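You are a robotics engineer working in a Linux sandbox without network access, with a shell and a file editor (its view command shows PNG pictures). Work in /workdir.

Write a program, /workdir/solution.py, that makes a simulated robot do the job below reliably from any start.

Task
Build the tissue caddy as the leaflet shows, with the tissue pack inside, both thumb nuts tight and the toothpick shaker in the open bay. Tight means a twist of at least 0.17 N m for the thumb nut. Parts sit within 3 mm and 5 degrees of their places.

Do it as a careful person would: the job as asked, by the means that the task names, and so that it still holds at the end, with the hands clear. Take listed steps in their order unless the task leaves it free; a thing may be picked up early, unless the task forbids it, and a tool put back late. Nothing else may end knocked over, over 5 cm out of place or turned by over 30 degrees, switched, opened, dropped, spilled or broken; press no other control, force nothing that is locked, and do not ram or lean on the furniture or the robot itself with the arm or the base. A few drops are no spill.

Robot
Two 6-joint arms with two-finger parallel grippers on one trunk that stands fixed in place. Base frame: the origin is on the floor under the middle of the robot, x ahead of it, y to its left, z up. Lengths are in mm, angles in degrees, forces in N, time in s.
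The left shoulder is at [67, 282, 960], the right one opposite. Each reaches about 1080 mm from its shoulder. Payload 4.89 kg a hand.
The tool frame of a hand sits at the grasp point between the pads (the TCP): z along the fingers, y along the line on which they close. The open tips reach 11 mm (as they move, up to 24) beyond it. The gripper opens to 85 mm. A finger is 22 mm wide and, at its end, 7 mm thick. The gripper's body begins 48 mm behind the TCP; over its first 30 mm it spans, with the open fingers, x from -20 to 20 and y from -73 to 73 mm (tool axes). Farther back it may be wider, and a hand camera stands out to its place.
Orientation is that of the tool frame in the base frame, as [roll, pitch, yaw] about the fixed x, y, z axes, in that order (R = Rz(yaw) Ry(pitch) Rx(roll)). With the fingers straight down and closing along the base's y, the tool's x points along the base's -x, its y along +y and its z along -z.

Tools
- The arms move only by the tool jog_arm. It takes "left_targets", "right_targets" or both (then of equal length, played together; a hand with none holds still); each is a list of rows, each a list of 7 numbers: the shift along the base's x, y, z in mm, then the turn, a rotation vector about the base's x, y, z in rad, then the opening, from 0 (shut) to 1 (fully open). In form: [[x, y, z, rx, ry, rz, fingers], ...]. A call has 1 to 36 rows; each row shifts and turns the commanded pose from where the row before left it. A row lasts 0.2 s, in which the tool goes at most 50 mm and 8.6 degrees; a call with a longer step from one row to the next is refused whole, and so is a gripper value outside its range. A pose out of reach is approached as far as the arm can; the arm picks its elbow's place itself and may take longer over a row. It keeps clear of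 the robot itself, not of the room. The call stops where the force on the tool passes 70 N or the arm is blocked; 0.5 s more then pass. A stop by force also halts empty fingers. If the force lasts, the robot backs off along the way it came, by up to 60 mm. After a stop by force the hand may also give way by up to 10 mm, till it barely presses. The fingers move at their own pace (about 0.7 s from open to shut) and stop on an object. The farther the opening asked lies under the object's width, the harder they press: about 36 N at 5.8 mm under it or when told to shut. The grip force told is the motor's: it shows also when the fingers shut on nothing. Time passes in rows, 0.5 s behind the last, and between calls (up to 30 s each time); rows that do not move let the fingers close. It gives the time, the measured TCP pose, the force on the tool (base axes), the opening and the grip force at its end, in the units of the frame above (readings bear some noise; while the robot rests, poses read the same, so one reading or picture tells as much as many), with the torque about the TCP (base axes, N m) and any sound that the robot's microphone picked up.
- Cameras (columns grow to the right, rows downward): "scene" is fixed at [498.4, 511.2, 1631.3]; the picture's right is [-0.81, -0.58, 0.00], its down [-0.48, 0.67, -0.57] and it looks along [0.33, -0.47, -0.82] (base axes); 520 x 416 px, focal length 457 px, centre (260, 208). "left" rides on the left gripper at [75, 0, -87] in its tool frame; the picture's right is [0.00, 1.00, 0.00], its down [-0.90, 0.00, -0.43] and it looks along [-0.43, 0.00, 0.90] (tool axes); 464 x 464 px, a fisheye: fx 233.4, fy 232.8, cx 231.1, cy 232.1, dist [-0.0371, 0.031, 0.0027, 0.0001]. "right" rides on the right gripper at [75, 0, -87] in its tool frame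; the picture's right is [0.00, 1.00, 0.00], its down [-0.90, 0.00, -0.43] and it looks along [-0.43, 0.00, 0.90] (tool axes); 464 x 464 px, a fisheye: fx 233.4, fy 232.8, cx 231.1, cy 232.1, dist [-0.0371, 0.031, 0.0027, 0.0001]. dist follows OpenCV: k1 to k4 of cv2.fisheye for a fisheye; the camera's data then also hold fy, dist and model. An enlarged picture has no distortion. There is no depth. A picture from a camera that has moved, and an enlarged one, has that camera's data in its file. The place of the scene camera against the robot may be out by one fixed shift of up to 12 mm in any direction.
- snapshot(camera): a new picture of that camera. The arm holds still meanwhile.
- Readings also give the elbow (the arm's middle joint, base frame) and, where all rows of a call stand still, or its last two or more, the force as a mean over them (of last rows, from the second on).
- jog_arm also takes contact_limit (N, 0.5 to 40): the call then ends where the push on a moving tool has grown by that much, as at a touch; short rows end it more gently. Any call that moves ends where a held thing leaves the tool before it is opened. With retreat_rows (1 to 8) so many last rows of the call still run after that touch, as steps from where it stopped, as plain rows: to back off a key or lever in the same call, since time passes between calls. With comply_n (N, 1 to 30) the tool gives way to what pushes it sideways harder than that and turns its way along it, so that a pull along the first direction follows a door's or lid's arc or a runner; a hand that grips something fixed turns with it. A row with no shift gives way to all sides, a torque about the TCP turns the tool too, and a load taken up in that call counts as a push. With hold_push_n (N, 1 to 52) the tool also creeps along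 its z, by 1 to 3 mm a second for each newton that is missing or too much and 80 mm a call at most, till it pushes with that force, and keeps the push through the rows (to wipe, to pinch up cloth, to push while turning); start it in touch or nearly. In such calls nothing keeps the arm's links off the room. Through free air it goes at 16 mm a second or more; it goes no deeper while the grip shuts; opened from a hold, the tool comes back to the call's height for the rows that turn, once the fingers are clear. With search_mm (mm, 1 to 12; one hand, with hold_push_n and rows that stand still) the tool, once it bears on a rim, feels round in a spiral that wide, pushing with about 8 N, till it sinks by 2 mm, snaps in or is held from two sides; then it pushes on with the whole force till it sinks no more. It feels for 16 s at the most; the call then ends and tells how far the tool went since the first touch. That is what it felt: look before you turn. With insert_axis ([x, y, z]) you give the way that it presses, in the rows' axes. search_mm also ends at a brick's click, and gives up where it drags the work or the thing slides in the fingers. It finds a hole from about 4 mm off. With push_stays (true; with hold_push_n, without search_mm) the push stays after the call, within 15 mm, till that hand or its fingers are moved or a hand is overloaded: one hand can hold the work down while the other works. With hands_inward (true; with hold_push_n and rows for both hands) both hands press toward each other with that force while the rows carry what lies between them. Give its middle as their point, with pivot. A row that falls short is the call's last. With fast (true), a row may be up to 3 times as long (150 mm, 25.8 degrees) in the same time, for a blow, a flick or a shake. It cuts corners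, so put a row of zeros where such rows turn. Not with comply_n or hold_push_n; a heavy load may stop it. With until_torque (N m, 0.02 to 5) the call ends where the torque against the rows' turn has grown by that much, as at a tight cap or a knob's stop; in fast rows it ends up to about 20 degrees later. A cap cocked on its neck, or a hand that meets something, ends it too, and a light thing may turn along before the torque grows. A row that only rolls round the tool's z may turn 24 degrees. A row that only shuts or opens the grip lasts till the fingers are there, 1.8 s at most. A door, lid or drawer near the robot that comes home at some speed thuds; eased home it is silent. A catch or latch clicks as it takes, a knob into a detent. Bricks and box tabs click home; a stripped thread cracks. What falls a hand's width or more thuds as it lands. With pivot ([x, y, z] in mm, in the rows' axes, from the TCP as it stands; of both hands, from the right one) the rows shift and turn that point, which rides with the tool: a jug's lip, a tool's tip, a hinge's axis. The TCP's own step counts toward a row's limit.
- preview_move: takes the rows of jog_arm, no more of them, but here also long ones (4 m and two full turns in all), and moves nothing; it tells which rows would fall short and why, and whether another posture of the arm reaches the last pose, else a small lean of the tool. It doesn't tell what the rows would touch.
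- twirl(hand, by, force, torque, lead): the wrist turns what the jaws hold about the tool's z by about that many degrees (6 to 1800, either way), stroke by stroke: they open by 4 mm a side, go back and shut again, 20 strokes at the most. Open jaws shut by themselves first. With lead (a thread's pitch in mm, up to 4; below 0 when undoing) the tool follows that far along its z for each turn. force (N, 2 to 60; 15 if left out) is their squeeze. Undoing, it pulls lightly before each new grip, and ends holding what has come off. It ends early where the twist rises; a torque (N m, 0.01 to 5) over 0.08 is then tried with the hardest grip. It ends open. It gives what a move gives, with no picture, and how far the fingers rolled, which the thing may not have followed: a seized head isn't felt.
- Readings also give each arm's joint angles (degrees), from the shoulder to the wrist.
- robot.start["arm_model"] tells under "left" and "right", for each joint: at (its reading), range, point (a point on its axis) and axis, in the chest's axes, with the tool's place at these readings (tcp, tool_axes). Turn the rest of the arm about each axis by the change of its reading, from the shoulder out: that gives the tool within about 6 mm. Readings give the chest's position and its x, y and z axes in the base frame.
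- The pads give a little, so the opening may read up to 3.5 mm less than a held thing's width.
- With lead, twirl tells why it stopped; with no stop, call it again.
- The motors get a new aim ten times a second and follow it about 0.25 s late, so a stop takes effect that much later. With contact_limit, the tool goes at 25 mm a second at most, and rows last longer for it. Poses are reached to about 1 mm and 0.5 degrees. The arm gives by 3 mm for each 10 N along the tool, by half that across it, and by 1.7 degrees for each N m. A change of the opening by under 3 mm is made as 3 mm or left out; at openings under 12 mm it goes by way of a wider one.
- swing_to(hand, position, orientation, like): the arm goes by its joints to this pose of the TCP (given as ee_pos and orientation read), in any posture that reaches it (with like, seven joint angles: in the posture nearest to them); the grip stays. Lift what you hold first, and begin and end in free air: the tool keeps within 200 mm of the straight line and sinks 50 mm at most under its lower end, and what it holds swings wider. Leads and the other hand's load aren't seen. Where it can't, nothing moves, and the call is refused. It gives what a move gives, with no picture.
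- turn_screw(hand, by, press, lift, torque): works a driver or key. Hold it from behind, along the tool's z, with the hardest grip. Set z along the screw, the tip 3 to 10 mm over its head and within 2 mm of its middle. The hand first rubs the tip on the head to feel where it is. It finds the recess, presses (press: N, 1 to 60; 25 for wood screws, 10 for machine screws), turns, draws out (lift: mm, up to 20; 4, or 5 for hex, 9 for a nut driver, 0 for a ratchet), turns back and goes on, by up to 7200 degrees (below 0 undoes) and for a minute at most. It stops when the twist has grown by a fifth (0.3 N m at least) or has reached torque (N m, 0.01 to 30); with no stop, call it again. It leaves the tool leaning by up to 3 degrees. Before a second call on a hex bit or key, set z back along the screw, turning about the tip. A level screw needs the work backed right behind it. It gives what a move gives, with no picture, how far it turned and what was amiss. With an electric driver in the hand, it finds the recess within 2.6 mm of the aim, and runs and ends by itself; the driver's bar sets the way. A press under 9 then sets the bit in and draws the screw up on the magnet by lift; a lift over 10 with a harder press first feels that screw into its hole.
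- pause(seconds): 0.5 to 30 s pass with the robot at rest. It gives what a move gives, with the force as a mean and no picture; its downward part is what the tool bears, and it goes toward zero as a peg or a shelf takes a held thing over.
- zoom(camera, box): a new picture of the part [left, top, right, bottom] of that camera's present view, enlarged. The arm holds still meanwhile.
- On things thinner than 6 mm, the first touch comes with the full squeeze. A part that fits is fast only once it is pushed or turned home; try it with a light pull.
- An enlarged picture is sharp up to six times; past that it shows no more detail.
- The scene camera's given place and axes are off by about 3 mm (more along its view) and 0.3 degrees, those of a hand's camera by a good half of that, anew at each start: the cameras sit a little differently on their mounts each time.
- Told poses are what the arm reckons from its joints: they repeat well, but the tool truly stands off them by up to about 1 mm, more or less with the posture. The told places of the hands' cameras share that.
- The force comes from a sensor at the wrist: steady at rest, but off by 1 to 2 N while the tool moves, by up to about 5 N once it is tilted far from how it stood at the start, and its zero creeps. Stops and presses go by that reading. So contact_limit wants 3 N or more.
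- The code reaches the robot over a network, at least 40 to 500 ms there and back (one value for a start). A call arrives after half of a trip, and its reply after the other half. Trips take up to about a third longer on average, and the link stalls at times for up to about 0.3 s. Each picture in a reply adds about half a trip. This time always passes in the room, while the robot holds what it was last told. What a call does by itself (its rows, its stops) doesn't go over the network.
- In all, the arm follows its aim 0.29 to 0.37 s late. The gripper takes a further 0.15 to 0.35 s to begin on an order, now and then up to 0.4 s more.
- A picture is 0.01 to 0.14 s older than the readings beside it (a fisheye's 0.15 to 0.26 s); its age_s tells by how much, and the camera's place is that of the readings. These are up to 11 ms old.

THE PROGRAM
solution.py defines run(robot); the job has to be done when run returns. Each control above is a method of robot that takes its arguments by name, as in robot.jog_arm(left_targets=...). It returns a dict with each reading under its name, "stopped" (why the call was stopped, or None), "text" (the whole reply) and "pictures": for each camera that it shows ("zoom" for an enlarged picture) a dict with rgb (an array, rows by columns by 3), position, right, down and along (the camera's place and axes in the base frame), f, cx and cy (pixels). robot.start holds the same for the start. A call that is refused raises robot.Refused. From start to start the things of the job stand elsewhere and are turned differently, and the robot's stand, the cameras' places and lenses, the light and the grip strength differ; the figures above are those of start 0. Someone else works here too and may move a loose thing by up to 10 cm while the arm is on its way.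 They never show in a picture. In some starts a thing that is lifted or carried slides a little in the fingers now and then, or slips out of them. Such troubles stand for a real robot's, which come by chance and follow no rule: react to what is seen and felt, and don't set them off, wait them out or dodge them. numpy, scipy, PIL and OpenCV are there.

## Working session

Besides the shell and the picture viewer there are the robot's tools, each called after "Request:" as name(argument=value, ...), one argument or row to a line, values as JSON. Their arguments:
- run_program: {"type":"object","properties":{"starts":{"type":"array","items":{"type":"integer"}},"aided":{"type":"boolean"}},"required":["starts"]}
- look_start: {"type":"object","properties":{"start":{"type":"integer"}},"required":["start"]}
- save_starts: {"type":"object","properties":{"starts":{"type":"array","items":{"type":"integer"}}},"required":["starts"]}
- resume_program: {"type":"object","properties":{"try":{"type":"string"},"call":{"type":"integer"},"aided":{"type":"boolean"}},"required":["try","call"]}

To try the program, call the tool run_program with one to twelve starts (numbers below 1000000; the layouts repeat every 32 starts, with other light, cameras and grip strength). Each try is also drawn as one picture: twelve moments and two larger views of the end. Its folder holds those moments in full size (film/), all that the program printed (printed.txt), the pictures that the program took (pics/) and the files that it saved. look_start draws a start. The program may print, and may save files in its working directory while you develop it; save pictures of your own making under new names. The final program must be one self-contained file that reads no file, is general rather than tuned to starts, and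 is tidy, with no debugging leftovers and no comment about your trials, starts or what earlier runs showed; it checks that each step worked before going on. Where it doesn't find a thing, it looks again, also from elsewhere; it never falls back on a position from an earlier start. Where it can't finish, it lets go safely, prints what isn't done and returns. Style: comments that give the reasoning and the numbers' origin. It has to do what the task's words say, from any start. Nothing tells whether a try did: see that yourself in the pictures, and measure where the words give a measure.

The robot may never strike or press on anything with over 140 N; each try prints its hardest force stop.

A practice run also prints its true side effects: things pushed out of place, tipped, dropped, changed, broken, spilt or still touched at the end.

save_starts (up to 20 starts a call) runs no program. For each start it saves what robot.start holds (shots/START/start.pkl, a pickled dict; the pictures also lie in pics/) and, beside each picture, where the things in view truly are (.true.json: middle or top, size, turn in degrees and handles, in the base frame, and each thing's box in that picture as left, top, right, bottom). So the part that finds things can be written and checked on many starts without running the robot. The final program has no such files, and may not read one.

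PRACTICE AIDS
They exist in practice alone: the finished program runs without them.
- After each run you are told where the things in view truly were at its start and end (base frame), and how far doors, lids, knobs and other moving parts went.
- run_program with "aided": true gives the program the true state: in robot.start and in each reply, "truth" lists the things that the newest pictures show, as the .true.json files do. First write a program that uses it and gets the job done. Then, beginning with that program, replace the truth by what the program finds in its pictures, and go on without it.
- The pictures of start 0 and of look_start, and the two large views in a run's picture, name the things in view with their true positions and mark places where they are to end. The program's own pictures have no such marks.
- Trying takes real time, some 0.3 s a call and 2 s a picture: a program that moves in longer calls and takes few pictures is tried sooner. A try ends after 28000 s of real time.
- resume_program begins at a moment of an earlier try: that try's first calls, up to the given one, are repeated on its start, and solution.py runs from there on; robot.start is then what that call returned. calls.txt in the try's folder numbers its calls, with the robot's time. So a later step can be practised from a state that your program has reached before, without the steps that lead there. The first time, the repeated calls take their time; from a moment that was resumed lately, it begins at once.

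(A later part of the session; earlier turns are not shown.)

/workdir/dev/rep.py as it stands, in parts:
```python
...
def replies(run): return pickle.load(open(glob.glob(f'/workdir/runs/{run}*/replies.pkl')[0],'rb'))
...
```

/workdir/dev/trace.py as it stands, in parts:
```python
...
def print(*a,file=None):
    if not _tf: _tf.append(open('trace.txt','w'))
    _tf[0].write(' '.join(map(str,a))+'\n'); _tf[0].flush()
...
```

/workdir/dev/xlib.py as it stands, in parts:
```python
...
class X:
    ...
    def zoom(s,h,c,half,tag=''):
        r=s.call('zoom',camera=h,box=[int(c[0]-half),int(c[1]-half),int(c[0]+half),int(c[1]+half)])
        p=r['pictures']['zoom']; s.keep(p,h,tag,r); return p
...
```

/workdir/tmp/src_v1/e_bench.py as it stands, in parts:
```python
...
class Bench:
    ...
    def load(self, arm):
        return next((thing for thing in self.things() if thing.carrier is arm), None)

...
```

```bash
cd /workdir && grep -c INJECTED runs/037*/trace.txt | tr '\n' ' '; echo; grep -E "twirl|tighten|PULL" runs/037_start271/trace.txt | cut -c1-330; sed -n '/\[57 151s\]/,+8p' runs/037_start264/trace.txt | cut -c1-200
```

```text
runs/037_start256/trace.txt:0 runs/037_start260/trace.txt:0 runs/037_start264/trace.txt:0 runs/037_start271/trace.txt:0 runs/037_start272/trace.txt:0 runs/037_start273/trace.txt:0 runs/037_start274/trace.txt:0 runs/037_start275/trace.txt:0 runs/037_start276/trace.txt:0 runs/037_start277/trace.txt:0 
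  [339 790s] PULL right [856.4, -37.6, 858.2] [179.5, 0.4, 64.8] F [1.2, -0.2, -4.5] T [-0.07, 0.04, -0.07] w 22.4 19.8
[342 795s] tighten thumb nut
    [347 872s] twirl >> fingers rolled: 1050.0 | strokes: 7
    [350 938s] twirl >> fingers rolled: 900.0 | strokes: 6
    [353 990s] twirl >> fingers rolled: 361.0 | strokes: 5 | stopped: the twist at the wrist rose to the torque asked for
  [371 1036s] PULL right [738.5, 80.8, 858.5] [-179.6, -0.1, 75.6] F [1.1, -0.1, -6.6] T [-0.07, 0.12, -0.03] w 22.7 20.2
[374 1040s] tighten thumb nut
    [379 1116s] twirl >> fingers rolled: 1050.0 | strokes: 7
    [382 1182s] twirl >> fingers rolled: 900.0 | strokes: 6
    [385 1214s] twirl >> fingers rolled: 97.0 | strokes: 3 | stopped: it turns too hard, or the strokes slip, at about 0.19 N m
    [57 151s] jog_arm >> stopped in row 27 (right hand): the held thing left the tool; the commanded pose is now the measured one
  [57 151s] glide right [694.5, -216.5, 815.1] [179.9, 0.1, -179.5] F [0.1, -0.3, 0.1] T [0.06, 0.01, 0.0] w 9.2 0.0
  [58 153s] opening 36.0 right [694.3, -216.4, 815.2] [179.9, 0.1, -179.5] F [0.2, 0.0, 0.2] T [0.0, 0.02, 0.0] w 36.5 0.0
[59 155s] find_again frame
      !! truth frame [ 798. -126.  787.] yaw -106.0 tilt 0 off [ 64.63 -14.81   0.  ] -17
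      best walnut273 p[21, 22] 0.15 n77 d [ 32.06 -17.6   -0.12   0.     0.     9.15]
      best walnut273 p[21, 22] 0.04 n16 d [23.46 -6.57  0.06  0.   -0.   25.5 ]
      locate walnut273 p[21, 22] ['798,-124,740,-105 s0.87 0.93', '798,-124,740,-105 s0.83 0.93', '798,-125,741,75 s0.80 0.82']
   found (797.86,-124.50,740.00) yaw -105.00 tilt 0.00
```

```bash
cd /workdir && cat runs/0[23]*/trace.txt | grep "twirl >>" | grep -o "stopped: .*" | sort | uniq -c | sort -rn | cut -c1-200; grep -l "turns too hard" runs/*/trace.txt | tr '\n' ' '; python3 - <<'E'
import pickle
R=pickle.load(open('runs/037_start271/replies.pkl','rb'))
for i,(n,r) in enumerate(R):
    if 377<=i<=388 or i in(352,353): print(i,n,r['t'],r['right_ee_pos'],r['right_orientation'],r['right_contact_force'],r['right_torque'],r['right_gripper_width'],r['right_joint angles'][-1])
E
```

```text
    167 stopped: the twist at the wrist rose to the torque asked for
      4 stopped: it turns too hard, or the strokes slip, at about 0.21 N m
      3 stopped: it turns too hard, or the strokes slip, at about 0.23 N m
      2 stopped: it turns too hard, or the strokes slip, at about 0.22 N m
      2 stopped: it turns too hard, or the strokes slip, at about 0.19 N m
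      1 stopped: the grip shut on nothing
      1 stopped: it turns too hard, or the strokes slip, at about 0.24 N m
      1 stopped: it turns too hard, or the strokes slip, at about 0.20 N m
      1 stopped: it turns too hard, or the strokes slip, at about 0.18 N m
      1 stopped: it turns too hard, or the strokes slip, at about 0.17 N m
runs/020_start38/trace.txt runs/020_start43/trace.txt runs/021_start32/trace.txt runs/021_start33/trace.txt runs/022_start32/trace.txt runs/022_start39/trace.txt runs/025_start64/trace.txt runs/029_start76/trace.txt runs/037_start271/trace.txt 352 jog_arm 940.4 [859.0, -37.1, 853.5] [-179.8, -0.1, 47.4] [-0.3, 0.5, -1.5] [-0.05, -0.03, -0.04] 34.3 149.4
353 twirl 990.2 [859.5, -37.1, 853.4] [179.9, 0.1, -164.8] [0.1, 0.1, -0.8] [0.04, 0.05, -0.03] 34.0 1.6
377 jog_arm 1047.7 [737.6, 81.3, 883.1] [179.8, 0.0, -152.4] [0.4, 0.1, -1.0] [0.0, 0.08, -0.03] 33.5 -0.3
378 jog_arm 1049.9 [737.8, 82.0, 857.7] [179.8, 0.0, -152.5] [0.4, 0.7, -0.8] [-0.07, 0.07, -0.02] 33.5 -0.2
379 twirl 1116.2 [736.6, 81.5, 855.9] [179.5, 0.6, 57.0] [0.4, 0.6, -1.3] [-0.04, 0.08, -0.02] 34.8 150.6
380 jog_arm 1117.6 [736.6, 81.5, 855.9] [179.5, 0.6, 57.0] [0.5, 0.7, -1.4] [-0.07, 0.09, -0.02] 34.8 150.6
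381 jog_arm 1119.0 [738.7, 82.6, 854.0] [-180.0, 0.1, 57.0] [0.4, 0.3, -1.0] [-0.02, 0.06, -0.03] 34.8 150.4
382 twirl 1182.2 [736.8, 81.6, 851.8] [179.7, -0.5, 57.4] [0.9, 0.6, -0.4] [-0.05, 0.14, -0.03] 34.3 150.0
383 jog_arm 1183.6 [736.8, 81.6, 851.8] [179.7, -0.5, 57.4] [0.9, 0.5, -0.5] [-0.04, 0.14, -0.03] 34.3 150.0
384 jog_arm 1185.0 [738.2, 82.0, 853.2] [179.7, -0.5, 57.4] [0.8, 0.1, -1.2] [0.01, 0.12, -0.03] 34.3 150.0
385 twirl 1214.0 [737.1, 81.5, 853.1] [180.0, 0.5, 109.4] [0.8, -0.2, -1.1] [0.06, 0.14, -0.01] 34.0 98.1
386 jog_arm 1215.5 [737.1, 81.5, 853.2] [180.0, 0.5, 109.4] [0.7, -0.2, -1.2] [0.06, 0.12, -0.01] 34.0 98.1
387 jog_arm 1216.8 [737.1, 81.5, 883.1] [179.9, 0.5, 109.4] [0.2, 0.1, -1.3] [0.02, 0.05, -0.03] 34.0 98.1
388 jog_arm 1225.2 [717.0, -113.6, 918.4] [179.9, 0.0, -171.1] [0.5, 1.1, -1.4] [-0.13, 0.11, -0.01] 55.9 5.4
```

```bash
cd /workdir && grep -n twirl runs/037_start271/calls.txt | tail -2 | cut -c1-200; cat > solution.py <<'E'
def run(robot):
    print(robot.start['right_ee_pos'],robot.start['right_gripper_width'])
    for k,(tq,by) in enumerate([(0.23,1500),(0.23,1500),(0.23,1500),(0.3,200),(0.3,200)]):
        r=robot.twirl(hand='right',by=by,lead=1.0,torque=tq)
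        print(tq,r['t'],r['fingers rolled'],r.get('strokes'),r['stopped'],r['right_ee_pos'],r['right_joint angles'][-1])
E
```

```text
382:382 1182.2 s twirl
385:385 1214.0 s twirl
```

Request:
resume_program(
  try="runs/037_start271",
  call=385,
  aided=true,
)

```text
start 271: the program ran to its end; ended at 1448 s after 5 calls; force stops 0; side effects: none; picture: runs/038_start271/film.png
truly, at the start (base frame, mm): caddy frame middle [910.0, 27.0, 787.0], turned 97.0 degrees; cross panel middle [668.0, 215.0, 779.0], turned -32.0 degrees; cross panel middle [720.0, 296.0, 779.0], turned -32.0 degrees; cross panel middle [754.0, 350.0, 779.0], turned -32.0 degrees; long panel middle [771.0, 377.0, 779.0], turned -32.0 degrees; long panel middle [702.0, 269.0, 779.0], turned -32.0 degrees; short panel middle [685.0, 242.0, 779.0], turned -32.0 degrees; short panel middle [737.0, 323.0, 779.0], turned -32.0 degrees; tissue pack middle [758.0, -260.0, 765.0], turned 69.0 degrees; slotted lid middle [926.0, -218.0, 756.0], turned -121.0 degrees; toothpick shaker middle [719.0, -114.0, 783.0], turned 128.0 degrees; thumb nut middle [746.0, 63.0, 747.0], turned -89.0 degrees; thumb nut middle [788.0, 50.0, 747.0], turned 175.0 degrees; panel stand middle [720.0, 296.0, 753.0], turned -122.0 degrees
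truly, at the end (base frame, mm): caddy frame middle [791.0, 53.0, 787.0], turned 104.0 degrees; cross panel middle [781.0, 97.0, 787.0], turned 15.0 degrees; cross panel middle [818.0, -48.0, 787.0], turned 15.0 degrees; cross panel middle [766.0, 155.0, 787.0], turned 14.0 degrees; long panel middle [760.0, 14.0, 787.0], turned -76.0 degrees; long panel middle [837.0, 35.0, 787.0], turned -76.0 degrees; short panel middle [811.0, 136.0, 787.0], turned -76.0 degrees; short panel middle [734.0, 115.0, 787.0], turned -76.0 degrees; tissue pack middle [798.0, 24.0, 781.0], turned 105.0 degrees; slotted lid middle [799.0, 24.0, 822.0], turned -76.0 degrees; toothpick shaker middle [719.0, -114.0, 783.0], turned 128.0 degrees; thumb nut middle [741.0, 87.0, 833.0], turned -94.0 degrees; thumb nut middle [856.0, -38.0, 833.0], turned 179.0 degrees; panel stand middle [719.0, 296.0, 753.0], turned -122.0 degrees; lid rest middle [926.0, -218.0, 746.0], turned -121.0 degrees; leaflet middle [1144.0, 98.0, 873.0], turned -96.0 degrees
[737.1, 81.5, 853.2] 34.0
0.23 1277.1 770.0 5 None [736.8, 81.2, 850.3] 146.7
0.23 1338.1 720.0 5 None [737.4, 80.2, 850.2] 145.0
0.23 1398.7 730.0 5 None [739.3, 85.3, 850.1] 153.7
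0.3 1427.4 200.0 3 None [738.9, 84.8, 850.4] -6.6
0.3 1448.0 200.0 3 None [737.8, 86.3, 850.5] 12.9
```

```bash
cd /workdir && cat > solution.py <<'E'
import numpy as np
def run(robot):
    def jog(rows,o,**k):
        return robot.jog_arm(right_targets=[[0,0,0,0,0,float(np.radians(a)),o/85] for a in rows],**k)
    def sh(tag,r): print(tag,r['right_joint angles'][-1],r['right_torque'],r['right_contact_force'],r['right_gripper_width'],r['right_gripper_force'],r['stopped'] and r['stopped'][:70])
    sh('free',jog([0]*4,34))
    sh('back',jog([8]*8+[0]*3,34))
    sh('shut',jog([0]*2,16))
    sh('rest',jog([0]*4,16))
    for k in range(12): sh('turn',jog([-2,-2,0,0,0],16))
    sh('open',jog([0]*2,34))
    sh('back',jog([8]*6+[0]*3,34))
    sh('shut',jog([0]*2,16))
    sh('until',jog([-1.5]*36,16,until_torque=0.22))
    sh('rest',jog([0]*4,16))
    sh('open',jog([0]*2,34))
    r=robot.zoom(camera='right',box=[150,200,310,360])
    print([(t['name'],t['yaw']) for t in r['truth'] if 'nut' in t['name'] or 'frame' in t['name']])
E
```

```text
(no output)
```

Request:
resume_program(
  try="runs/037_start271",
  call=385,
  aided=true,
)

```text
start 271: the program ran to its end; ended at 1271 s after 23 calls; force stops 0; side effects: none; picture: runs/039_start271/film.png
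truly, at the start (base frame, mm): caddy frame middle [910.0, 27.0, 787.0], turned 97.0 degrees; cross panel middle [668.0, 215.0, 779.0], turned -32.0 degrees; cross panel middle [720.0, 296.0, 779.0], turned -32.0 degrees; cross panel middle [754.0, 350.0, 779.0], turned -32.0 degrees; long panel middle [771.0, 377.0, 779.0], turned -32.0 degrees; long panel middle [702.0, 269.0, 779.0], turned -32.0 degrees; short panel middle [685.0, 242.0, 779.0], turned -32.0 degrees; short panel middle [737.0, 323.0, 779.0], turned -32.0 degrees; tissue pack middle [758.0, -260.0, 765.0], turned 69.0 degrees; slotted lid middle [926.0, -218.0, 756.0], turned -121.0 degrees; toothpick shaker middle [719.0, -114.0, 783.0], turned 128.0 degrees; thumb nut middle [746.0, 63.0, 747.0], turned -89.0 degrees; thumb nut middle [788.0, 50.0, 747.0], turned 175.0 degrees; panel stand middle [720.0, 296.0, 753.0], turned -122.0 degrees
truly, at the end (base frame, mm): caddy frame middle [789.0, 51.0, 787.0], turned 108.0 degrees; cross panel middle [776.0, 94.0, 787.0], turned 18.0 degrees; cross panel middle [822.0, -49.0, 787.0], turned 18.0 degrees; cross panel middle [757.0, 151.0, 787.0], turned 18.0 degrees; long panel middle [760.0, 10.0, 787.0], turned -72.0 degrees; short panel middle [805.0, 134.0, 787.0], turned -72.0 degrees; short panel middle [728.0, 109.0, 787.0], turned -72.0 degrees; tissue pack middle [797.0, 22.0, 781.0], turned 109.0 degrees; slotted lid middle [799.0, 22.0, 822.0], turned -72.0 degrees; toothpick shaker middle [719.0, -114.0, 783.0], turned 128.0 degrees; thumb nut middle [737.0, 81.0, 833.0], turned -83.0 degrees; thumb nut middle [859.0, -37.0, 833.0], turned -178.0 degrees; panel stand middle [719.0, 296.0, 753.0], turned -122.0 degrees; lid rest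 middle [926.0, -218.0, 746.0], turned -121.0 degrees; leaflet middle [1144.0, 98.0, 873.0], turned -96.0 degrees
free 98.1 [0.09, 0.07, -0.01] [0.3, -0.4, -1.1] 34.0 0.2 None
back 34.1 [0.05, 0.1, 0.0] [0.5, -0.2, -1.5] 34.0 0.0 None
shut 34.1 [0.04, 0.11, 0.01] [0.5, 0.0, -1.3] 22.7 20.2 None
rest 34.1 [-0.01, 0.08, 0.01] [0.4, 0.0, -1.5] 22.7 20.6 None
turn 37.9 [-0.01, 0.06, 0.07] [0.5, 0.3, -1.5] 22.7 20.1 None
turn 41.8 [0.04, 0.09, 0.08] [0.4, -0.1, -1.7] 22.7 19.9 None
turn 45.8 [0.06, 0.0, 0.07] [0.3, 0.0, -1.3] 22.4 20.7 None
turn 49.7 [-0.03, 0.07, 0.09] [0.4, 0.3, -1.5] 22.4 21.2 None
turn 53.9 [0.1, 0.05, 0.11] [0.2, -0.5, -1.2] 22.7 21.0 None
turn 57.7 [-0.04, 0.04, 0.09] [1.1, 0.9, -1.2] 22.7 21.1 None
turn 62.0 [-0.01, 0.14, 0.06] [1.1, 0.4, -1.6] 22.7 20.4 None
turn 65.9 [-0.01, 0.1, 0.04] [-0.3, -0.1, -0.7] 22.7 20.5 None
turn 69.9 [0.09, 0.07, 0.02] [-0.2, -0.3, -0.8] 22.7 21.3 None
turn 74.0 [0.0, 0.05, 0.01] [-0.5, 0.0, -0.8] 22.4 21.1 None
turn 78.0 [0.03, 0.06, 0.03] [0.0, -0.3, -0.2] 22.4 20.7 None
turn 81.9 [0.05, 0.09, 0.05] [0.1, -0.3, -1.0] 22.7 20.2 None
open 82.0 [0.06, 0.06, -0.04] [0.3, -0.2, -1.4] 34.3 0.1 None
back 34.0 [0.02, 0.08, -0.01] [0.5, 0.2, -0.6] 34.3 0.1 None
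shut 34.0 [0.03, 0.04, -0.02] [1.0, 0.2, -0.7] 22.4 20.6 None
until 87.8 [0.07, 0.09, 0.15] [0.5, -0.2, -1.2] 22.7 20.2 None
rest 87.9 [0.09, 0.07, 0.09] [0.3, -0.3, -1.4] 22.7 20.4 None
open 88.4 [0.03, 0.13, 0.0] [0.8, 0.1, -1.3] 34.3 0.1 None
[('caddy frame', 108.0), ('thumb nut', -83.0), ('thumb nut', -178.0)]
```

```bash
cd /workdir && ls && wc -l src/*.py && cat mk.sh && cat src/g_build.py
```

```text
dev
mk.sh
mont.py
pics
runs
shots
solution.py
src
start0
tmp
   223 src/a_geometry.py
    77 src/b_parts.py
   343 src/c_vision.py
   206 src/d_arm.py
   375 src/e_bench.py
   430 src/f_handling.py
   293 src/g_build.py
    10 src/z_run.py
  1957 total
#!/bin/sh
# mk.sh [dev|final] [replacement for z_run.py]
cd /workdir
if [ "$1" = final ]; then cat src/[a-z]_*.py > solution.py; else cat src/[a-y]_*.py ${2:-src/z_run.py} dev/trace.py > solution.py; fi
python3 -c "import solution"
# --------------------------------------------------------------------------------------------
# The leaflet's steps
# --------------------------------------------------------------------------------------------

# Where a part that misses its way in is tried next: one clearance along the tool's x and y.
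NEAR_MISSES = ((1.3, 0), (0, 0.8), (0, -0.8), (-1.3, 0))
NUT_RUN = 5.0  # a nut that the thread has just taken stands this high over the lid


class Builder(Handler):
    """Puts the caddy together."""

    def pick(self, thing, seats, leans=LEANS):
        """Lifts a thing in a grasp that suits one of the seats, unless a hand holds it already."""
        def goals():
            return [[self.frame.pose @ shift(z=thing.short_of) @ seat] for seat in seats]

        def choose(ignored=None, start=None):
            return self.choose_grasp(thing, usual_grasps(thing, leans), goals(), thing.release, ignored, start)

        for _ in range(4):
            if thing.carrier in self.arms:
                return thing.carrier
            if thing in self.panels and thing.fallen:
                held = self.hand_over(thing, goals())
            else:
                self.stand_up(thing)
                held = self.grip(thing, choose)
            if held:
                arm, (goal,) = held
                thing.seat = min(seats, key=lambda seat: np.abs(self.frame.pose @ seat - goal)[:3, :3].sum())
                self.lift(arm)
                continue
            # The frame is too far off, something stands in the hand's way, or the thing needs a handier place.
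            if not any(arm.reaches(shift(z=70) @ goal @ grasp.pose)
                       for arm in self.arms for (goal,) in goals() for grasp in usual_grasps(thing, leans)):
                self.bring_frame()
                continue
            for other in (*self.nuts, self.shaker, self.pack):
                if other is not thing and other.carrier is None and (choice := choose(other)):
                    _, grasp, (goal,) = choice
                    hands = [(gripper(thing.opening), pose @ grasp.pose) for pose in (thing.pose, goal)]
                    self.set_aside(other, keep_clear=hands)
                    break
            else:
                self.set_aside(thing, suits=lambda pose: choose(start=pose))
        raise Trouble(f"no grasp of the {thing.name} suits its place")

    def watch(self, arm, thing):
        """A pose from which the other hand's camera sees a held thing and the frame from the side."""
        watcher, target, options = self.other(arm), thing.pose[:3, 3], []
        for azimuth in watcher.side * np.arange(47.5, 174, 12.5):  # on its own side, away from the other arm
            for elevation in (32, 45, 56):
                pose = view_pose(target - Z * 15, azimuth, elevation, 320)
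                if watcher.reaches(pose) and clearance(gripper(85), pose, [arm.solid()] + self.solids(), 50) > 40:
                    # The holder's camera looks along the thing, so this one should look across.
                    askew = abs(abs(wrap(2 * (azimuth - yaw_and_lean(arm.pose)[0]))) / 2 - 70)
                    cost = 100 * self.hidden_share(thing, pose, arm.solid()) + askew + elevation / 3
                    # A view that has led to a miss would lead to it again.
                    cost += 40 * sum(distance(pose, used) < 100 for used in thing.watched_from)
                    options.append((cost + distance(watcher.pose, pose) / 30, pose))
        if not options:
            raise Trouble(f"the {thing.name} can't be watched")
        thing.watched_from += (min(options, key=lambda option: option[0])[1],)
        return thing.watched_from[-1]

    def measure(self, arm, thing):
        """Fits a held thing and the frame under it to a picture from each hand.

        Seen together in one picture, their relative pose is free of the arms' own errors."""
        near = carry(self.frame.pose, self.frame.shape.skin)
        near = np.r_[thing.points(), near[np.linalg.norm(near[:, :2] - thing.middle[:2], axis=1) < 125]]
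        side = self.view(self.other(arm), self.watch(arm, thing), near)
        pictures, others = [self.photograph(arm, near), side], self.solids(thing, self.frame)
        self.park(self.other(arm))
        pads, slid = arm.pose @ shift(z=14), [shift(z=-slide) @ thing.pose for slide in np.linspace(0, SLIDE, 4)]
        part = best_fit(thing.shape, slid, thing.play, pictures, self.solids(thing), (14, 6, 3), pads)
        frame = Fit(self.frame.shape, self.frame.pose, (10, 10, 0.7, 0.1, 0.1, 5))
        apart = (1.5, 1.5, 1.5, 0.1, 0.1, 0.1)  # the two arms disagree by about this much
        fit_outlines([frame, part], pictures, others, (16, 8, 4, 2), shaky=[side], shake=apart)
        if frame.share < 0.5 or part.share < 0.4:
            raise Trouble(f"the {thing.name} can't be made out over the frame")
        self.frame.seen_at(frame.pose)
        thing.put_at(self.frame.pose @ inv(frame.pose) @ part.pose, arm)

    def over_seat(self, thing, height, offset=(0, 0)):
        """The hand's pose that holds a thing so high over its seat."""
        return self.frame.pose @ thing.seat @ shift(z=height) @ inv(thing.local) @ shift(*offset)

    def feel_in(self, arm, thing, height):
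        """Lines a thing up at a height over its seat and lowers it; gives how far it stops short."""
        way, offset, lacks = height - thing.short_of, (0, 0), []
        for _ in range(len(NEAR_MISSES) + 1):
            arm.expect(arm.move(self.over_seat(thing, height, offset), speed=15, rest=2))
            arm.settle(self.over_seat(thing, height, offset), thing.limits, thing.local[:3, 3])
            # It meets the studs' tips after 8 mm and the posts' tops after 25. A touch there has to
            # be gentle, or it would swing in the pads.
            lack = way - self.lower(arm, 32, pace=1.2)
            if way - lack > 30.5:
                lack -= self.lower(arm, lack + (0 if thing.short_of else 7))
            lacks.append(lack)
            if lack < 14 or 2 < abs(lack - lacks[0]) < 12:  # it is in, or has shifted in the pads
                break
            offset, thing.misses = NEAR_MISSES[thing.misses % len(NEAR_MISSES)], thing.misses + 1
        return lack

    def put_in(self, arm, thing):
        """Measures a held thing over its seat, lowers it and lets go once it is down."""
        height = STUD_TIP + 8 - thing.seat[2, 3]
        hover = self.over_seat(thing, height + SLIDE - 4)  # it clears the studs however far it has slid
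        if thing is self.lid:  # right over the frame, it would hide the frame from the camera
            across = unit((thing.middle - arm.pose[:3, 3]) @ arm.pose[:3, 1] * hover[:3, 1])
            hover = shift(*(70 * across)) @ hover
        self.park(self.other(arm))
        self.travel(arm, arm.drawn_in(hover), rest=2)
        self.measure(arm, thing)
        if not arm.reaches(self.over_seat(thing, height), 1):
            self.put_away(arm, thing)
            raise Trouble(f"the seat of the {thing.name} is out of reach")
        if abs(self.feel_in(arm, thing, height)) > 5:
            raise Trouble(f"the {thing.name} doesn't go home")
        # Had somebody moved the frame meanwhile, the thing would now stand beside its seat.
        before = self.frame.pose
        if thing is not self.lid and not (self.look_at(self.frame, arm, None, ON_LEVEL, (8, 4, 2))
                                          and distance(before, self.frame.pose) < 4):
            raise Trouble("the frame has moved")
        self.frame.put_at(before)
        self.release(arm, thing, thing.release, self.frame)
        thing.put_at(self.frame.pose @ thing.seat, self.frame)
        if thing.short_of:
            self.press_home(arm, thing)
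        arm.expect(arm.move(arm.drawn_in(shift(z=70) @ arm.pose), rest=2))
        if not self.look_at(thing, arm, thing.top, ON_LEVEL, (8, 4, 2)):
            raise Trouble(f"the {thing.name} isn't seen in its place")

    def press_home(self, arm, panel):
        """Presses on a panel with the shut fingertips; where they come to rest tells its height."""
        arm.set_opening(0)
        above = over_table(gripper(0), arm.pose) - FLOOR - PANEL_HEIGHT
        above -= self.lower(arm, above + 7, limit=6)
        arm.expect(arm.move(shift(z=20) @ arm.pose, speed=15))
        arm.set_opening(panel.opening)
        if abs(above) > 4:
            raise Trouble(f"the {panel.name} isn't down")

    def sits(self, thing, seats):
        """Whether a thing was last seen in one of its seats."""
        if thing.carrier in self.arms:
            return False
        for seat in seats:
            error = inv(self.frame.pose @ seat) @ thing.pose
            off = carry(error, thing.shape.middle) - thing.shape.middle
            turned = angle_between(error[:3, 2], Z) if thing.round else np.linalg.norm(steps_of(error)[3:])
            if np.linalg.norm(off[:2]) < thing.slack and abs(off[2]) < thing.slack and turned < 5:
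                thing.put_at(self.frame.pose @ seat, self.frame)
                return True
        return False

    def fit(self, thing, seats):
        if not self.sits(thing, seats):
            self.put_in(self.pick(thing, seats), thing)
        if not self.sits(thing, seats):
            raise Trouble(f"the {thing.name} doesn't sit in its place")
        if thing is self.lid:  # from now on it is seen as a part of the frame
            self.frame.shape, self.lid.local, self.lid.carrier = CLOSED_FRAME, None, None

    def start_nut(self, arm, nut):
        """Sets a nut on its stud and turns it till the thread has taken it."""
        # A right-hand thread wants a clockwise turn, so the wrist begins near its other end.
        hover = self.over_seat(nut, 28)
        yaw = yaw_and_lean(hover)[0] + arm.posture(hover)[1] + 140
        self.park(self.other(arm))
        self.travel(arm, hand_pose(hover[:3, 3], yaw), rest=2)
        seat = self.frame.pose @ nut.seat
        picture = self.photograph(arm, carry(seat, STUD.corners), 20)
        guesses = [shift(i, j) @ seat for i in (-4, 0, 4) for j in (-4, 0, 4)]
        stud = best_fit(STUD, guesses, (5, 5, 0.1, 0.01, 0.01, 0.01), [picture], [(NUT, nut.pose)], (14, 6, 2))
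        if stud.share < 0.5 or stud.count < 12:
            raise Trouble("the stud can't be made out")
        self.frame.put_at(shift(*(stud.pose - seat)[:2, 3]) @ self.frame.pose)
        goal = hand_pose((stud.pose + arm.pose - nut.pose)[:3, 3] + Z * 20, yaw)
        arm.expect(arm.move(goal, rest=2))
        arm.settle(goal, nut.limits, nut.local[:3, 3])
        free, held = arm.force[2], nut.local
        self.lower(arm, 17, limit=3, pace=2)
        # From here on it must not be lifted unless it proves loose: the caddy would come along.
        nut.put_at(self.frame.pose @ shift(z=NUT_RUN) @ nut.seat, self.frame)
        arm.expect(arm.jog([np.radians([0, 0, 0, 0, 0, -8])] * 34, hold_push_n=3))
        # On the thread, a short pull meets the weight of the caddy's corner, which is 4 N.
        arm.expect(arm.jog([np.r_[0, 0, 1.2, 0, 0, 0]] * 4 + [np.zeros(6)] * 4))
        if free - arm.force[2] < 1.8:
            nut.carrier, nut.local = arm, held
            raise Trouble("the thread doesn't take the thumb nut")
        arm.expect(arm.jog([np.r_[0, 0, -3.6, 0, 0, 0], np.zeros(6)]))
        self.release(arm, nut, nut.opening, self.frame)

    def tighten(self, nut):
        """Runs a nut down its thread, 1 mm a turn, and twists it well past the task's 0.17 N m."""
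        seat = self.frame.pose @ nut.seat
        arm = min(self.arms, key=lambda arm: (arm.posture(hand_pose(nut.middle))[0] < 8, distance(arm.pose, seat)))
        self.park(self.other(arm))
        arm.opening, yaw = nut.opening, arm.posture(hand_pose(nut.middle))[2]
        self.travel(arm, hand_pose(nut.middle + Z * 45, yaw), rest=2)
        left = np.clip(nut.pose[2, 3] - seat[2, 3], 0, NUT_RUN)
        if not (self.look_at(nut, arm, None, ON_LEVEL) and self.near_seat(nut)):
            raise Trouble("the thumb nut isn't seen on its stud")
        axis = nut.pose[:2, 3]
        for _ in range(7):
            # The pads cover the nut's whole rim, and stay 3 mm clear of the lid as it comes down.
            arm.set_opening(nut.release)
            arm.expect(arm.move(hand_pose((*axis, seat[2, 3] + max(left + 2.5, 3.5) + tip_reach(nut.width)), yaw),
                                speed=8, rest=1))
            reply = self.link.call("twirl", hand=arm.name, by=1500, lead=1.0, torque=0.23)
            arm.opening, why, yaw = arm.width, reply["stopped"] or "", yaw_and_lean(arm.pose)[0]
            left = max(0, left - reply["fingers rolled"] / 360)
            nut.put_at(shift(z=left) @ seat, self.frame)
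            slipped_at = re.search(r"about ([\d.]+) N m", why)
            if "torque asked for" in why or slipped_at and float(slipped_at[1]) >= 0.18:
                return self.release(arm, nut, nut.release, self.frame)
            if "nothing" in why:
                raise Trouble("the thumb nut came off its stud")
        raise Trouble("the thumb nut doesn't get tight")

    def fit_nut(self, nut, stud):
        seats = any_way(shift(*stud, RIM + LID_THICKNESS))
        if nut.carrier in self.arms or not self.near_seat(nut):
            self.start_nut(self.pick(nut, seats, leans=(0,)), nut)
        self.tighten(nut)

    def get_clear(self, arm):
        """Lets go of all but a thing that is safely held, and raises the hand."""
        for thing in self.carried(arm):
            if thing is self.frame or not arm.holds():
                thing.put_at(thing.pose)
        if not self.carried(arm) and arm.opening < arm.width - 1:
            arm.set_opening(arm.width + 9)
        if arm.pose[2, 3] < TABLE + 190:
            arm.expect(arm.move(arm.drawn_in(shift(z=TABLE + 190 - arm.pose[2, 3]) @ arm.pose), speed=12))

    def empty_hand(self, arm):
        for thing in self.carried(arm):
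            self.put_away(arm, thing)

    def recover(self, start_afresh):
        """After a mishap: gets the hands clear, and looks for whatever may be out of place."""
        for arm in self.arms:
            self.get_clear(arm)
        for thing in self.things():
            if thing.local is not None and thing.carrier not in self.arms and thing in {self.frame, *self.doubted}:
                self.find_again(thing)
        for arm in self.arms:
            if start_afresh or any(thing.seat is None for thing in self.carried(arm)):
                self.empty_hand(arm)

    def persist(self, step, *arguments):
        """Does a step, and tries again after any mishap."""
        self.doubted.clear()
        for attempt in range(7):
            try:
                if attempt:
                    self.recover(start_afresh=attempt % 3 == 0)
                return step(*arguments)
            except (Trouble, ValueError, cv2.error) as trouble:  # the last two come from pictures of nothing
                reason = trouble
        raise Trouble(reason)

    def steps(self):
        """The job as (what it gets done, function, arguments), in the leaflet's order."""
        yield "finding the parts", self.survey
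        yield "checking the cameras", self.calibrate
        yield "finding the panels", self.read_rack
        yield "bringing the frame within reach", self.bring_frame
        yield "measuring the frame", self.calibrate  # again, in the postures that the work will take
        for kind in ("cross", "pack", "long", "short"):
            if kind == "pack":
                yield "the tissue pack", self.fit, self.pack, either_way(PACK_SEAT)
            for panel, seat in zip([p for p in self.panels if p.name.startswith(kind)], PANEL_SEATS.get(kind, ())):
                yield f"the {kind} panels", self.fit, panel, either_way(seat)
        yield "the lid", self.fit, self.lid, either_way(LID_SEAT)
        for nut, stud in zip(self.nuts, STUDS):
            yield "the thumb nuts", self.fit_nut, nut, stud
        yield "the shaker", self.fit, self.shaker, any_way(SHAKER_SEAT)

    def finish(self):
        """Leaves the hands empty and clear, whether the job is done or not."""
        for arm in self.arms:
            for step in (self.get_clear, self.empty_hand, self.park):
                try:
                    step(arm)
                except Trouble as trouble:
                    print(f"Not done: clearing the {arm.name} hand, because {trouble}.")
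```

```bash
cd /workdir && cat solution.py | head -80; cat src/z_run.py; cat src/d_arm.py
```

```text
import numpy as np
def run(robot):
    def jog(rows,o,**k):
        return robot.jog_arm(right_targets=[[0,0,0,0,0,float(np.radians(a)),o/85] for a in rows],**k)
    def sh(tag,r): print(tag,r['right_joint angles'][-1],r['right_torque'],r['right_contact_force'],r['right_gripper_width'],r['right_gripper_force'],r['stopped'] and r['stopped'][:70])
    sh('free',jog([0]*4,34))
    sh('back',jog([8]*8+[0]*3,34))
    sh('shut',jog([0]*2,16))
    sh('rest',jog([0]*4,16))
    for k in range(12): sh('turn',jog([-2,-2,0,0,0],16))
    sh('open',jog([0]*2,34))
    sh('back',jog([8]*6+[0]*3,34))
    sh('shut',jog([0]*2,16))
    sh('until',jog([-1.5]*36,16,until_torque=0.22))
    sh('rest',jog([0]*4,16))
    sh('open',jog([0]*2,34))
    r=robot.zoom(camera='right',box=[150,200,310,360])
    print([(t['name'],t['yaw']) for t in r['truth'] if 'nut' in t['name'] or 'frame' in t['name']])
def run(robot):
    """Does the steps in their order, and stops at the first that can't be done."""
    builder = Builder(robot)
    for name, step, *arguments in builder.steps():
        try:
            builder.persist(step, *arguments)
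        except Trouble as trouble:
            print(f"Not done: {name} and all that follows it in the leaflet, because {trouble}.")
            break
    builder.finish()
# --------------------------------------------------------------------------------------------
# An arm with its gripper and camera
# --------------------------------------------------------------------------------------------

class Arm:
    """Moves one hand along straight lines, and knows what it can reach."""

    ROW_SHIFT, ROW_TURN, ROWS = 48.0, 8.4, 36  # just inside what jog_arm takes
    WRIST_RANGE = 168.0  # the last joint ends at 175 degrees

    def __init__(self, link, name):
        self.link, self.name = link, name
        self.side = 1 if name == "left" else -1
        self.opening, self.grasp = self.width, None
        self.mount, self.white = np.eye(4), None
        self.least_y = -np.inf  # of the forearm's end, once it is known where the wall is
        # The arm's lengths, from its model: the shoulder, elbow and first wrist axes are parallel.
        model = link.state["arm_model"][name]
        points, across = np.array(model["point"]), np.array(model["axis"][1])
        flat = points - np.outer(points @ across, across)
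        self.base = points[0] + link.state["chest position"]
        self.offset = (points[6] - points[0]) @ across
        self.span = np.linalg.norm(flat[3] - flat[1]) + np.linalg.norm(flat[4] - flat[3])
        self.wrist = np.linalg.norm(np.cross(flat[6] - flat[4], model["axis"][6]))
        self.hand = (np.array(model["tcp"]) - points[5]) @ np.array(model["tool_axes"])[:, 2]

    @property
    def pose(self):
        pose = shift(*self.link.state[self.name + "_ee_pos"])
        angles = self.link.state[self.name + "_orientation"]
        pose[:3, :3] = Rotation.from_euler("xyz", angles, degrees=True).as_matrix()
        return pose

    @property
    def width(self):
        return self.link.state[self.name + "_gripper_width"]

    @property
    def force(self):
        return np.array(self.link.state[self.name + "_contact_force"])

    def wrist_place(self, pose):
        """For a tool pose: the first wrist joint from the base, the wrist's link and the arm's bearing."""
        centre = pose[:3, 3] - self.hand * pose[:3, 2] - self.base
        radius = max(math.hypot(*centre[:2]), abs(self.offset) + 1)
        bearing = math.degrees(math.atan2(centre[1], centre[0]) - math.asin(self.offset / radius))
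        across = heading(bearing + 90)
        link = unit(np.cross(pose[:3, 2], across))
        return centre - self.wrist * link - self.offset * across, link, bearing

    def posture(self, pose):
        """For a tool pose: the reach to spare, the last joint's angle and the arm's bearing."""
        joint, link, bearing = self.wrist_place(pose)
        roll = math.degrees(math.atan2(link @ pose[:3, 1], -link @ pose[:3, 0]))
        return self.span - np.linalg.norm(joint), roll, bearing

    def reaches(self, pose, spare=8.0):
        reach, roll, _ = self.posture(pose)
        _, y, z = self.base + self.wrist_place(pose)[0]
        # The wrist's housing is 55 mm in radius, and has to pass over things 95 mm high.
        return reach >= spare and abs(roll) <= self.WRIST_RANGE and z > TABLE + 150 and y > self.least_y - 1

    def upright_reach(self, height):
        """How far from its base's axis the hand gets with the fingers straight down."""
        return 900 + self.posture(hand_pose((self.base[0] + 900, self.base[1], height)))[0]

    def outward(self, point):
        return unit((np.asarray(point) - self.base) * [1, 1, 0])

    def drawn_in(self, pose, spare=8.0):
        """The pose, drawn toward the shoulder and away from the wall as far as it takes to be in reach."""
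        for _ in range(8):
            lack = max(0, spare - self.posture(pose)[0])
            beyond = max(0, self.least_y - self.base[1] - self.wrist_place(pose)[0][1])
            if lack + beyond < 0.2:
                break
            pose = shift(*(beyond * Y - lack * self.outward(pose[:3, 3]))) @ pose
        return pose

    def between(self, start, end, speed, turn_speed, eased=True):
        """Poses for the rows of a straight move that turns the way the wrist allows."""
        ends = []
        for pose in (start, end):
            yaw, lean = yaw_and_lean(pose)
            _, roll, bearing = self.posture(pose)
            ends.append(np.r_[pose[:3, 3], bearing - roll + wrap(yaw - bearing + roll), lean])
        change = ends[1] - ends[0]
        count = max(1, math.ceil(np.linalg.norm(change[:3]) / speed),
                    math.ceil((abs(change[3]) + np.linalg.norm(change[4:])) / turn_speed))
        shares = np.arange(1, count + 1) / count
        if eased and count > 2:  # half-length first and last rows keep a held thing from being jerked
            shares = np.r_[(np.arange(count) + 0.5) / count, 1]
        rows = [ends[0] + change * share for share in shares]
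        return [self.drawn_in(hand_pose(row[:3], row[3], row[4:]), 2.0) for row in rows]

    def move(self, *goals, speed=42.0, rest=0, **options):
        """Goes through the goals in straight lines, at speed mm a row; gives why it stopped."""
        poses = [self.pose]
        for k, goal in enumerate(goals):
            poses += poses[-1:] * (k > 0)  # the arm lags, and would cut the corner without a halt
            poses += self.between(poses[-1], goal, speed, self.ROW_TURN * 0.95)
        return self.follow(poses, rest, **options)

    def glide(self, goals, speed=10.0):
        """Goes slowly through goals that lie along one smooth way."""
        poses = [self.pose]
        for goal in goals:
            poses += self.between(poses[-1], goal, speed, speed / 3, eased=False)
        return self.follow(poses, 1)

    def follow(self, poses, rest, **options):
        rows = []
        for before, after in zip(poses, poses[1:]):
            step = np.r_[after[:3, 3] - before[:3, 3], steps_of(after @ inv(before))[3:]]
            parts = math.ceil(max(np.linalg.norm(step[:3]) / self.ROW_SHIFT,
                                  np.linalg.norm(step[3:]) / self.ROW_TURN, 1))
            rows += [np.r_[step[:3], np.radians(step[3:])] / parts] * parts
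        return self.jog(rows + [np.zeros(6)] * rest, **options)

    def jog(self, rows, **options):
        rows = [[*map(float, row), min(1.0, max(0.0, self.opening / 85))] for row in rows]
        for first in range(0, len(rows), self.ROWS):
            reply = self.link.call("jog_arm", **{self.name + "_targets": rows[first:first + self.ROWS]}, **options)
            if reply["stopped"]:
                return reply["stopped"]
        return None

    def settle(self, goal, limits, tip):
        """Brings a point of the tool to where the goal has it, closer than a plain move does.

        The arm takes no step under 1 mm or 0.5 degrees along any of the tool's axes, so a small
        error can't be corrected directly. A short trip out and back leaves a new small error on
        that axis alone, and such trips are made till all six are within their limits."""
        trips = np.zeros(6)
        for _ in range(16):
            error = steps_of(shift(*-tip) @ inv(goal) @ self.pose @ shift(*tip))
            wrong = np.abs(error) > limits
            if not wrong.any():
                return
            trips += wrong
            out = wrong * np.array([4.0, 4.0, -4.0, 2.5, 2.5, 2.5])
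            back = -out - wrong * error / np.maximum(trips, 1) ** 0.7  # averages the scatter out
            axes = self.pose[:3, :3]
            rows = [np.r_[axes @ step[:3], axes @ np.radians(step[3:])] for step in (out, 0 * out, back)]
            self.expect(self.jog(rows + [np.zeros(6)]))

    def expect(self, stopped):
        if stopped:
            raise Trouble(f"the {self.name} arm was stopped: {stopped}")

    def holds(self):
        # The pads give, so the opening may read up to 3.5 mm under the thing's width. The pack bulges.
        return max(self.grasp.width - 4.5, 1.5) < self.width < 1.05 * self.grasp.width + 2

    def solid(self):
        return gripper(self.width), self.pose

    def set_opening(self, opening):
        self.opening = opening
        self.jog([np.zeros(6)] * 2)
        return self.width

    def photograph(self, points, others=(), margin=8):
        """An enlarged picture from the hand's camera that takes in the points."""
        local = carry(inv(self.pose @ CAMERA_ON_HAND), points)
        lens = self.link.state["lenses"][self.name]
        angles = np.arctan2(np.linalg.norm(local[:, :2], axis=1), local[:, 2])
        pixels = unit(local[:, :2]) * angles[:, None] * lens["f"] + [lens["cx"], lens["cy"]]
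        # Beyond 0.8 rad from the axis an undistorted picture is stretched too much to be of use.
        low, high = (np.clip(edge, 45, 419) for edge in (pixels.min(0) - margin, pixels.max(0) + margin))
        half = max(55.0, *(high - low) / 2)  # finer pixels would only show the shapes' own errors
        middle = np.clip((low + high) / 2, 45 + half, 419 - half)
        box = [int(round(value)) for value in (*(middle - half), *(middle + half))]
        data = self.link.call("zoom", camera=self.name, box=box)["pictures"]["zoom"]
        hand = (gripper(self.width, camera=False), self.pose)
        if self.white is None:
            self.white = table_white(data)
        return Picture(data, self.white, self.mount, [hand, *others])


def view_pose(target, azimuth, elevation, span):
    """The tool pose that puts the camera span mm from a target, on the given side and steepness.

    The target lies 15 degrees off the tool's z, where the fingers don't hide it."""
    eye = target + span * (math.cos(math.radians(elevation)) * heading(azimuth)
                           + math.sin(math.radians(elevation)) * Z)
    pose = hand_pose((0, 0, 0), azimuth + 180, heading(azimuth + 90) * (75 - elevation))
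    return shift(*(eye - carry(pose, CAMERA_ON_HAND[:3, 3]))) @ pose


class Link:
    """The robot, with its latest readings."""

    def __init__(self, robot):
        self.robot, self.state = robot, dict(robot.start)
        self.state["lenses"] = robot.start["pictures"]

    def call(self, name, **arguments):
        try:
            reply = getattr(self.robot, name)(**arguments)
        except self.robot.Refused as refusal:
            raise Trouble(f"{name} was refused: {refusal}") from refusal
        self.state.update(reply)
        return reply
```

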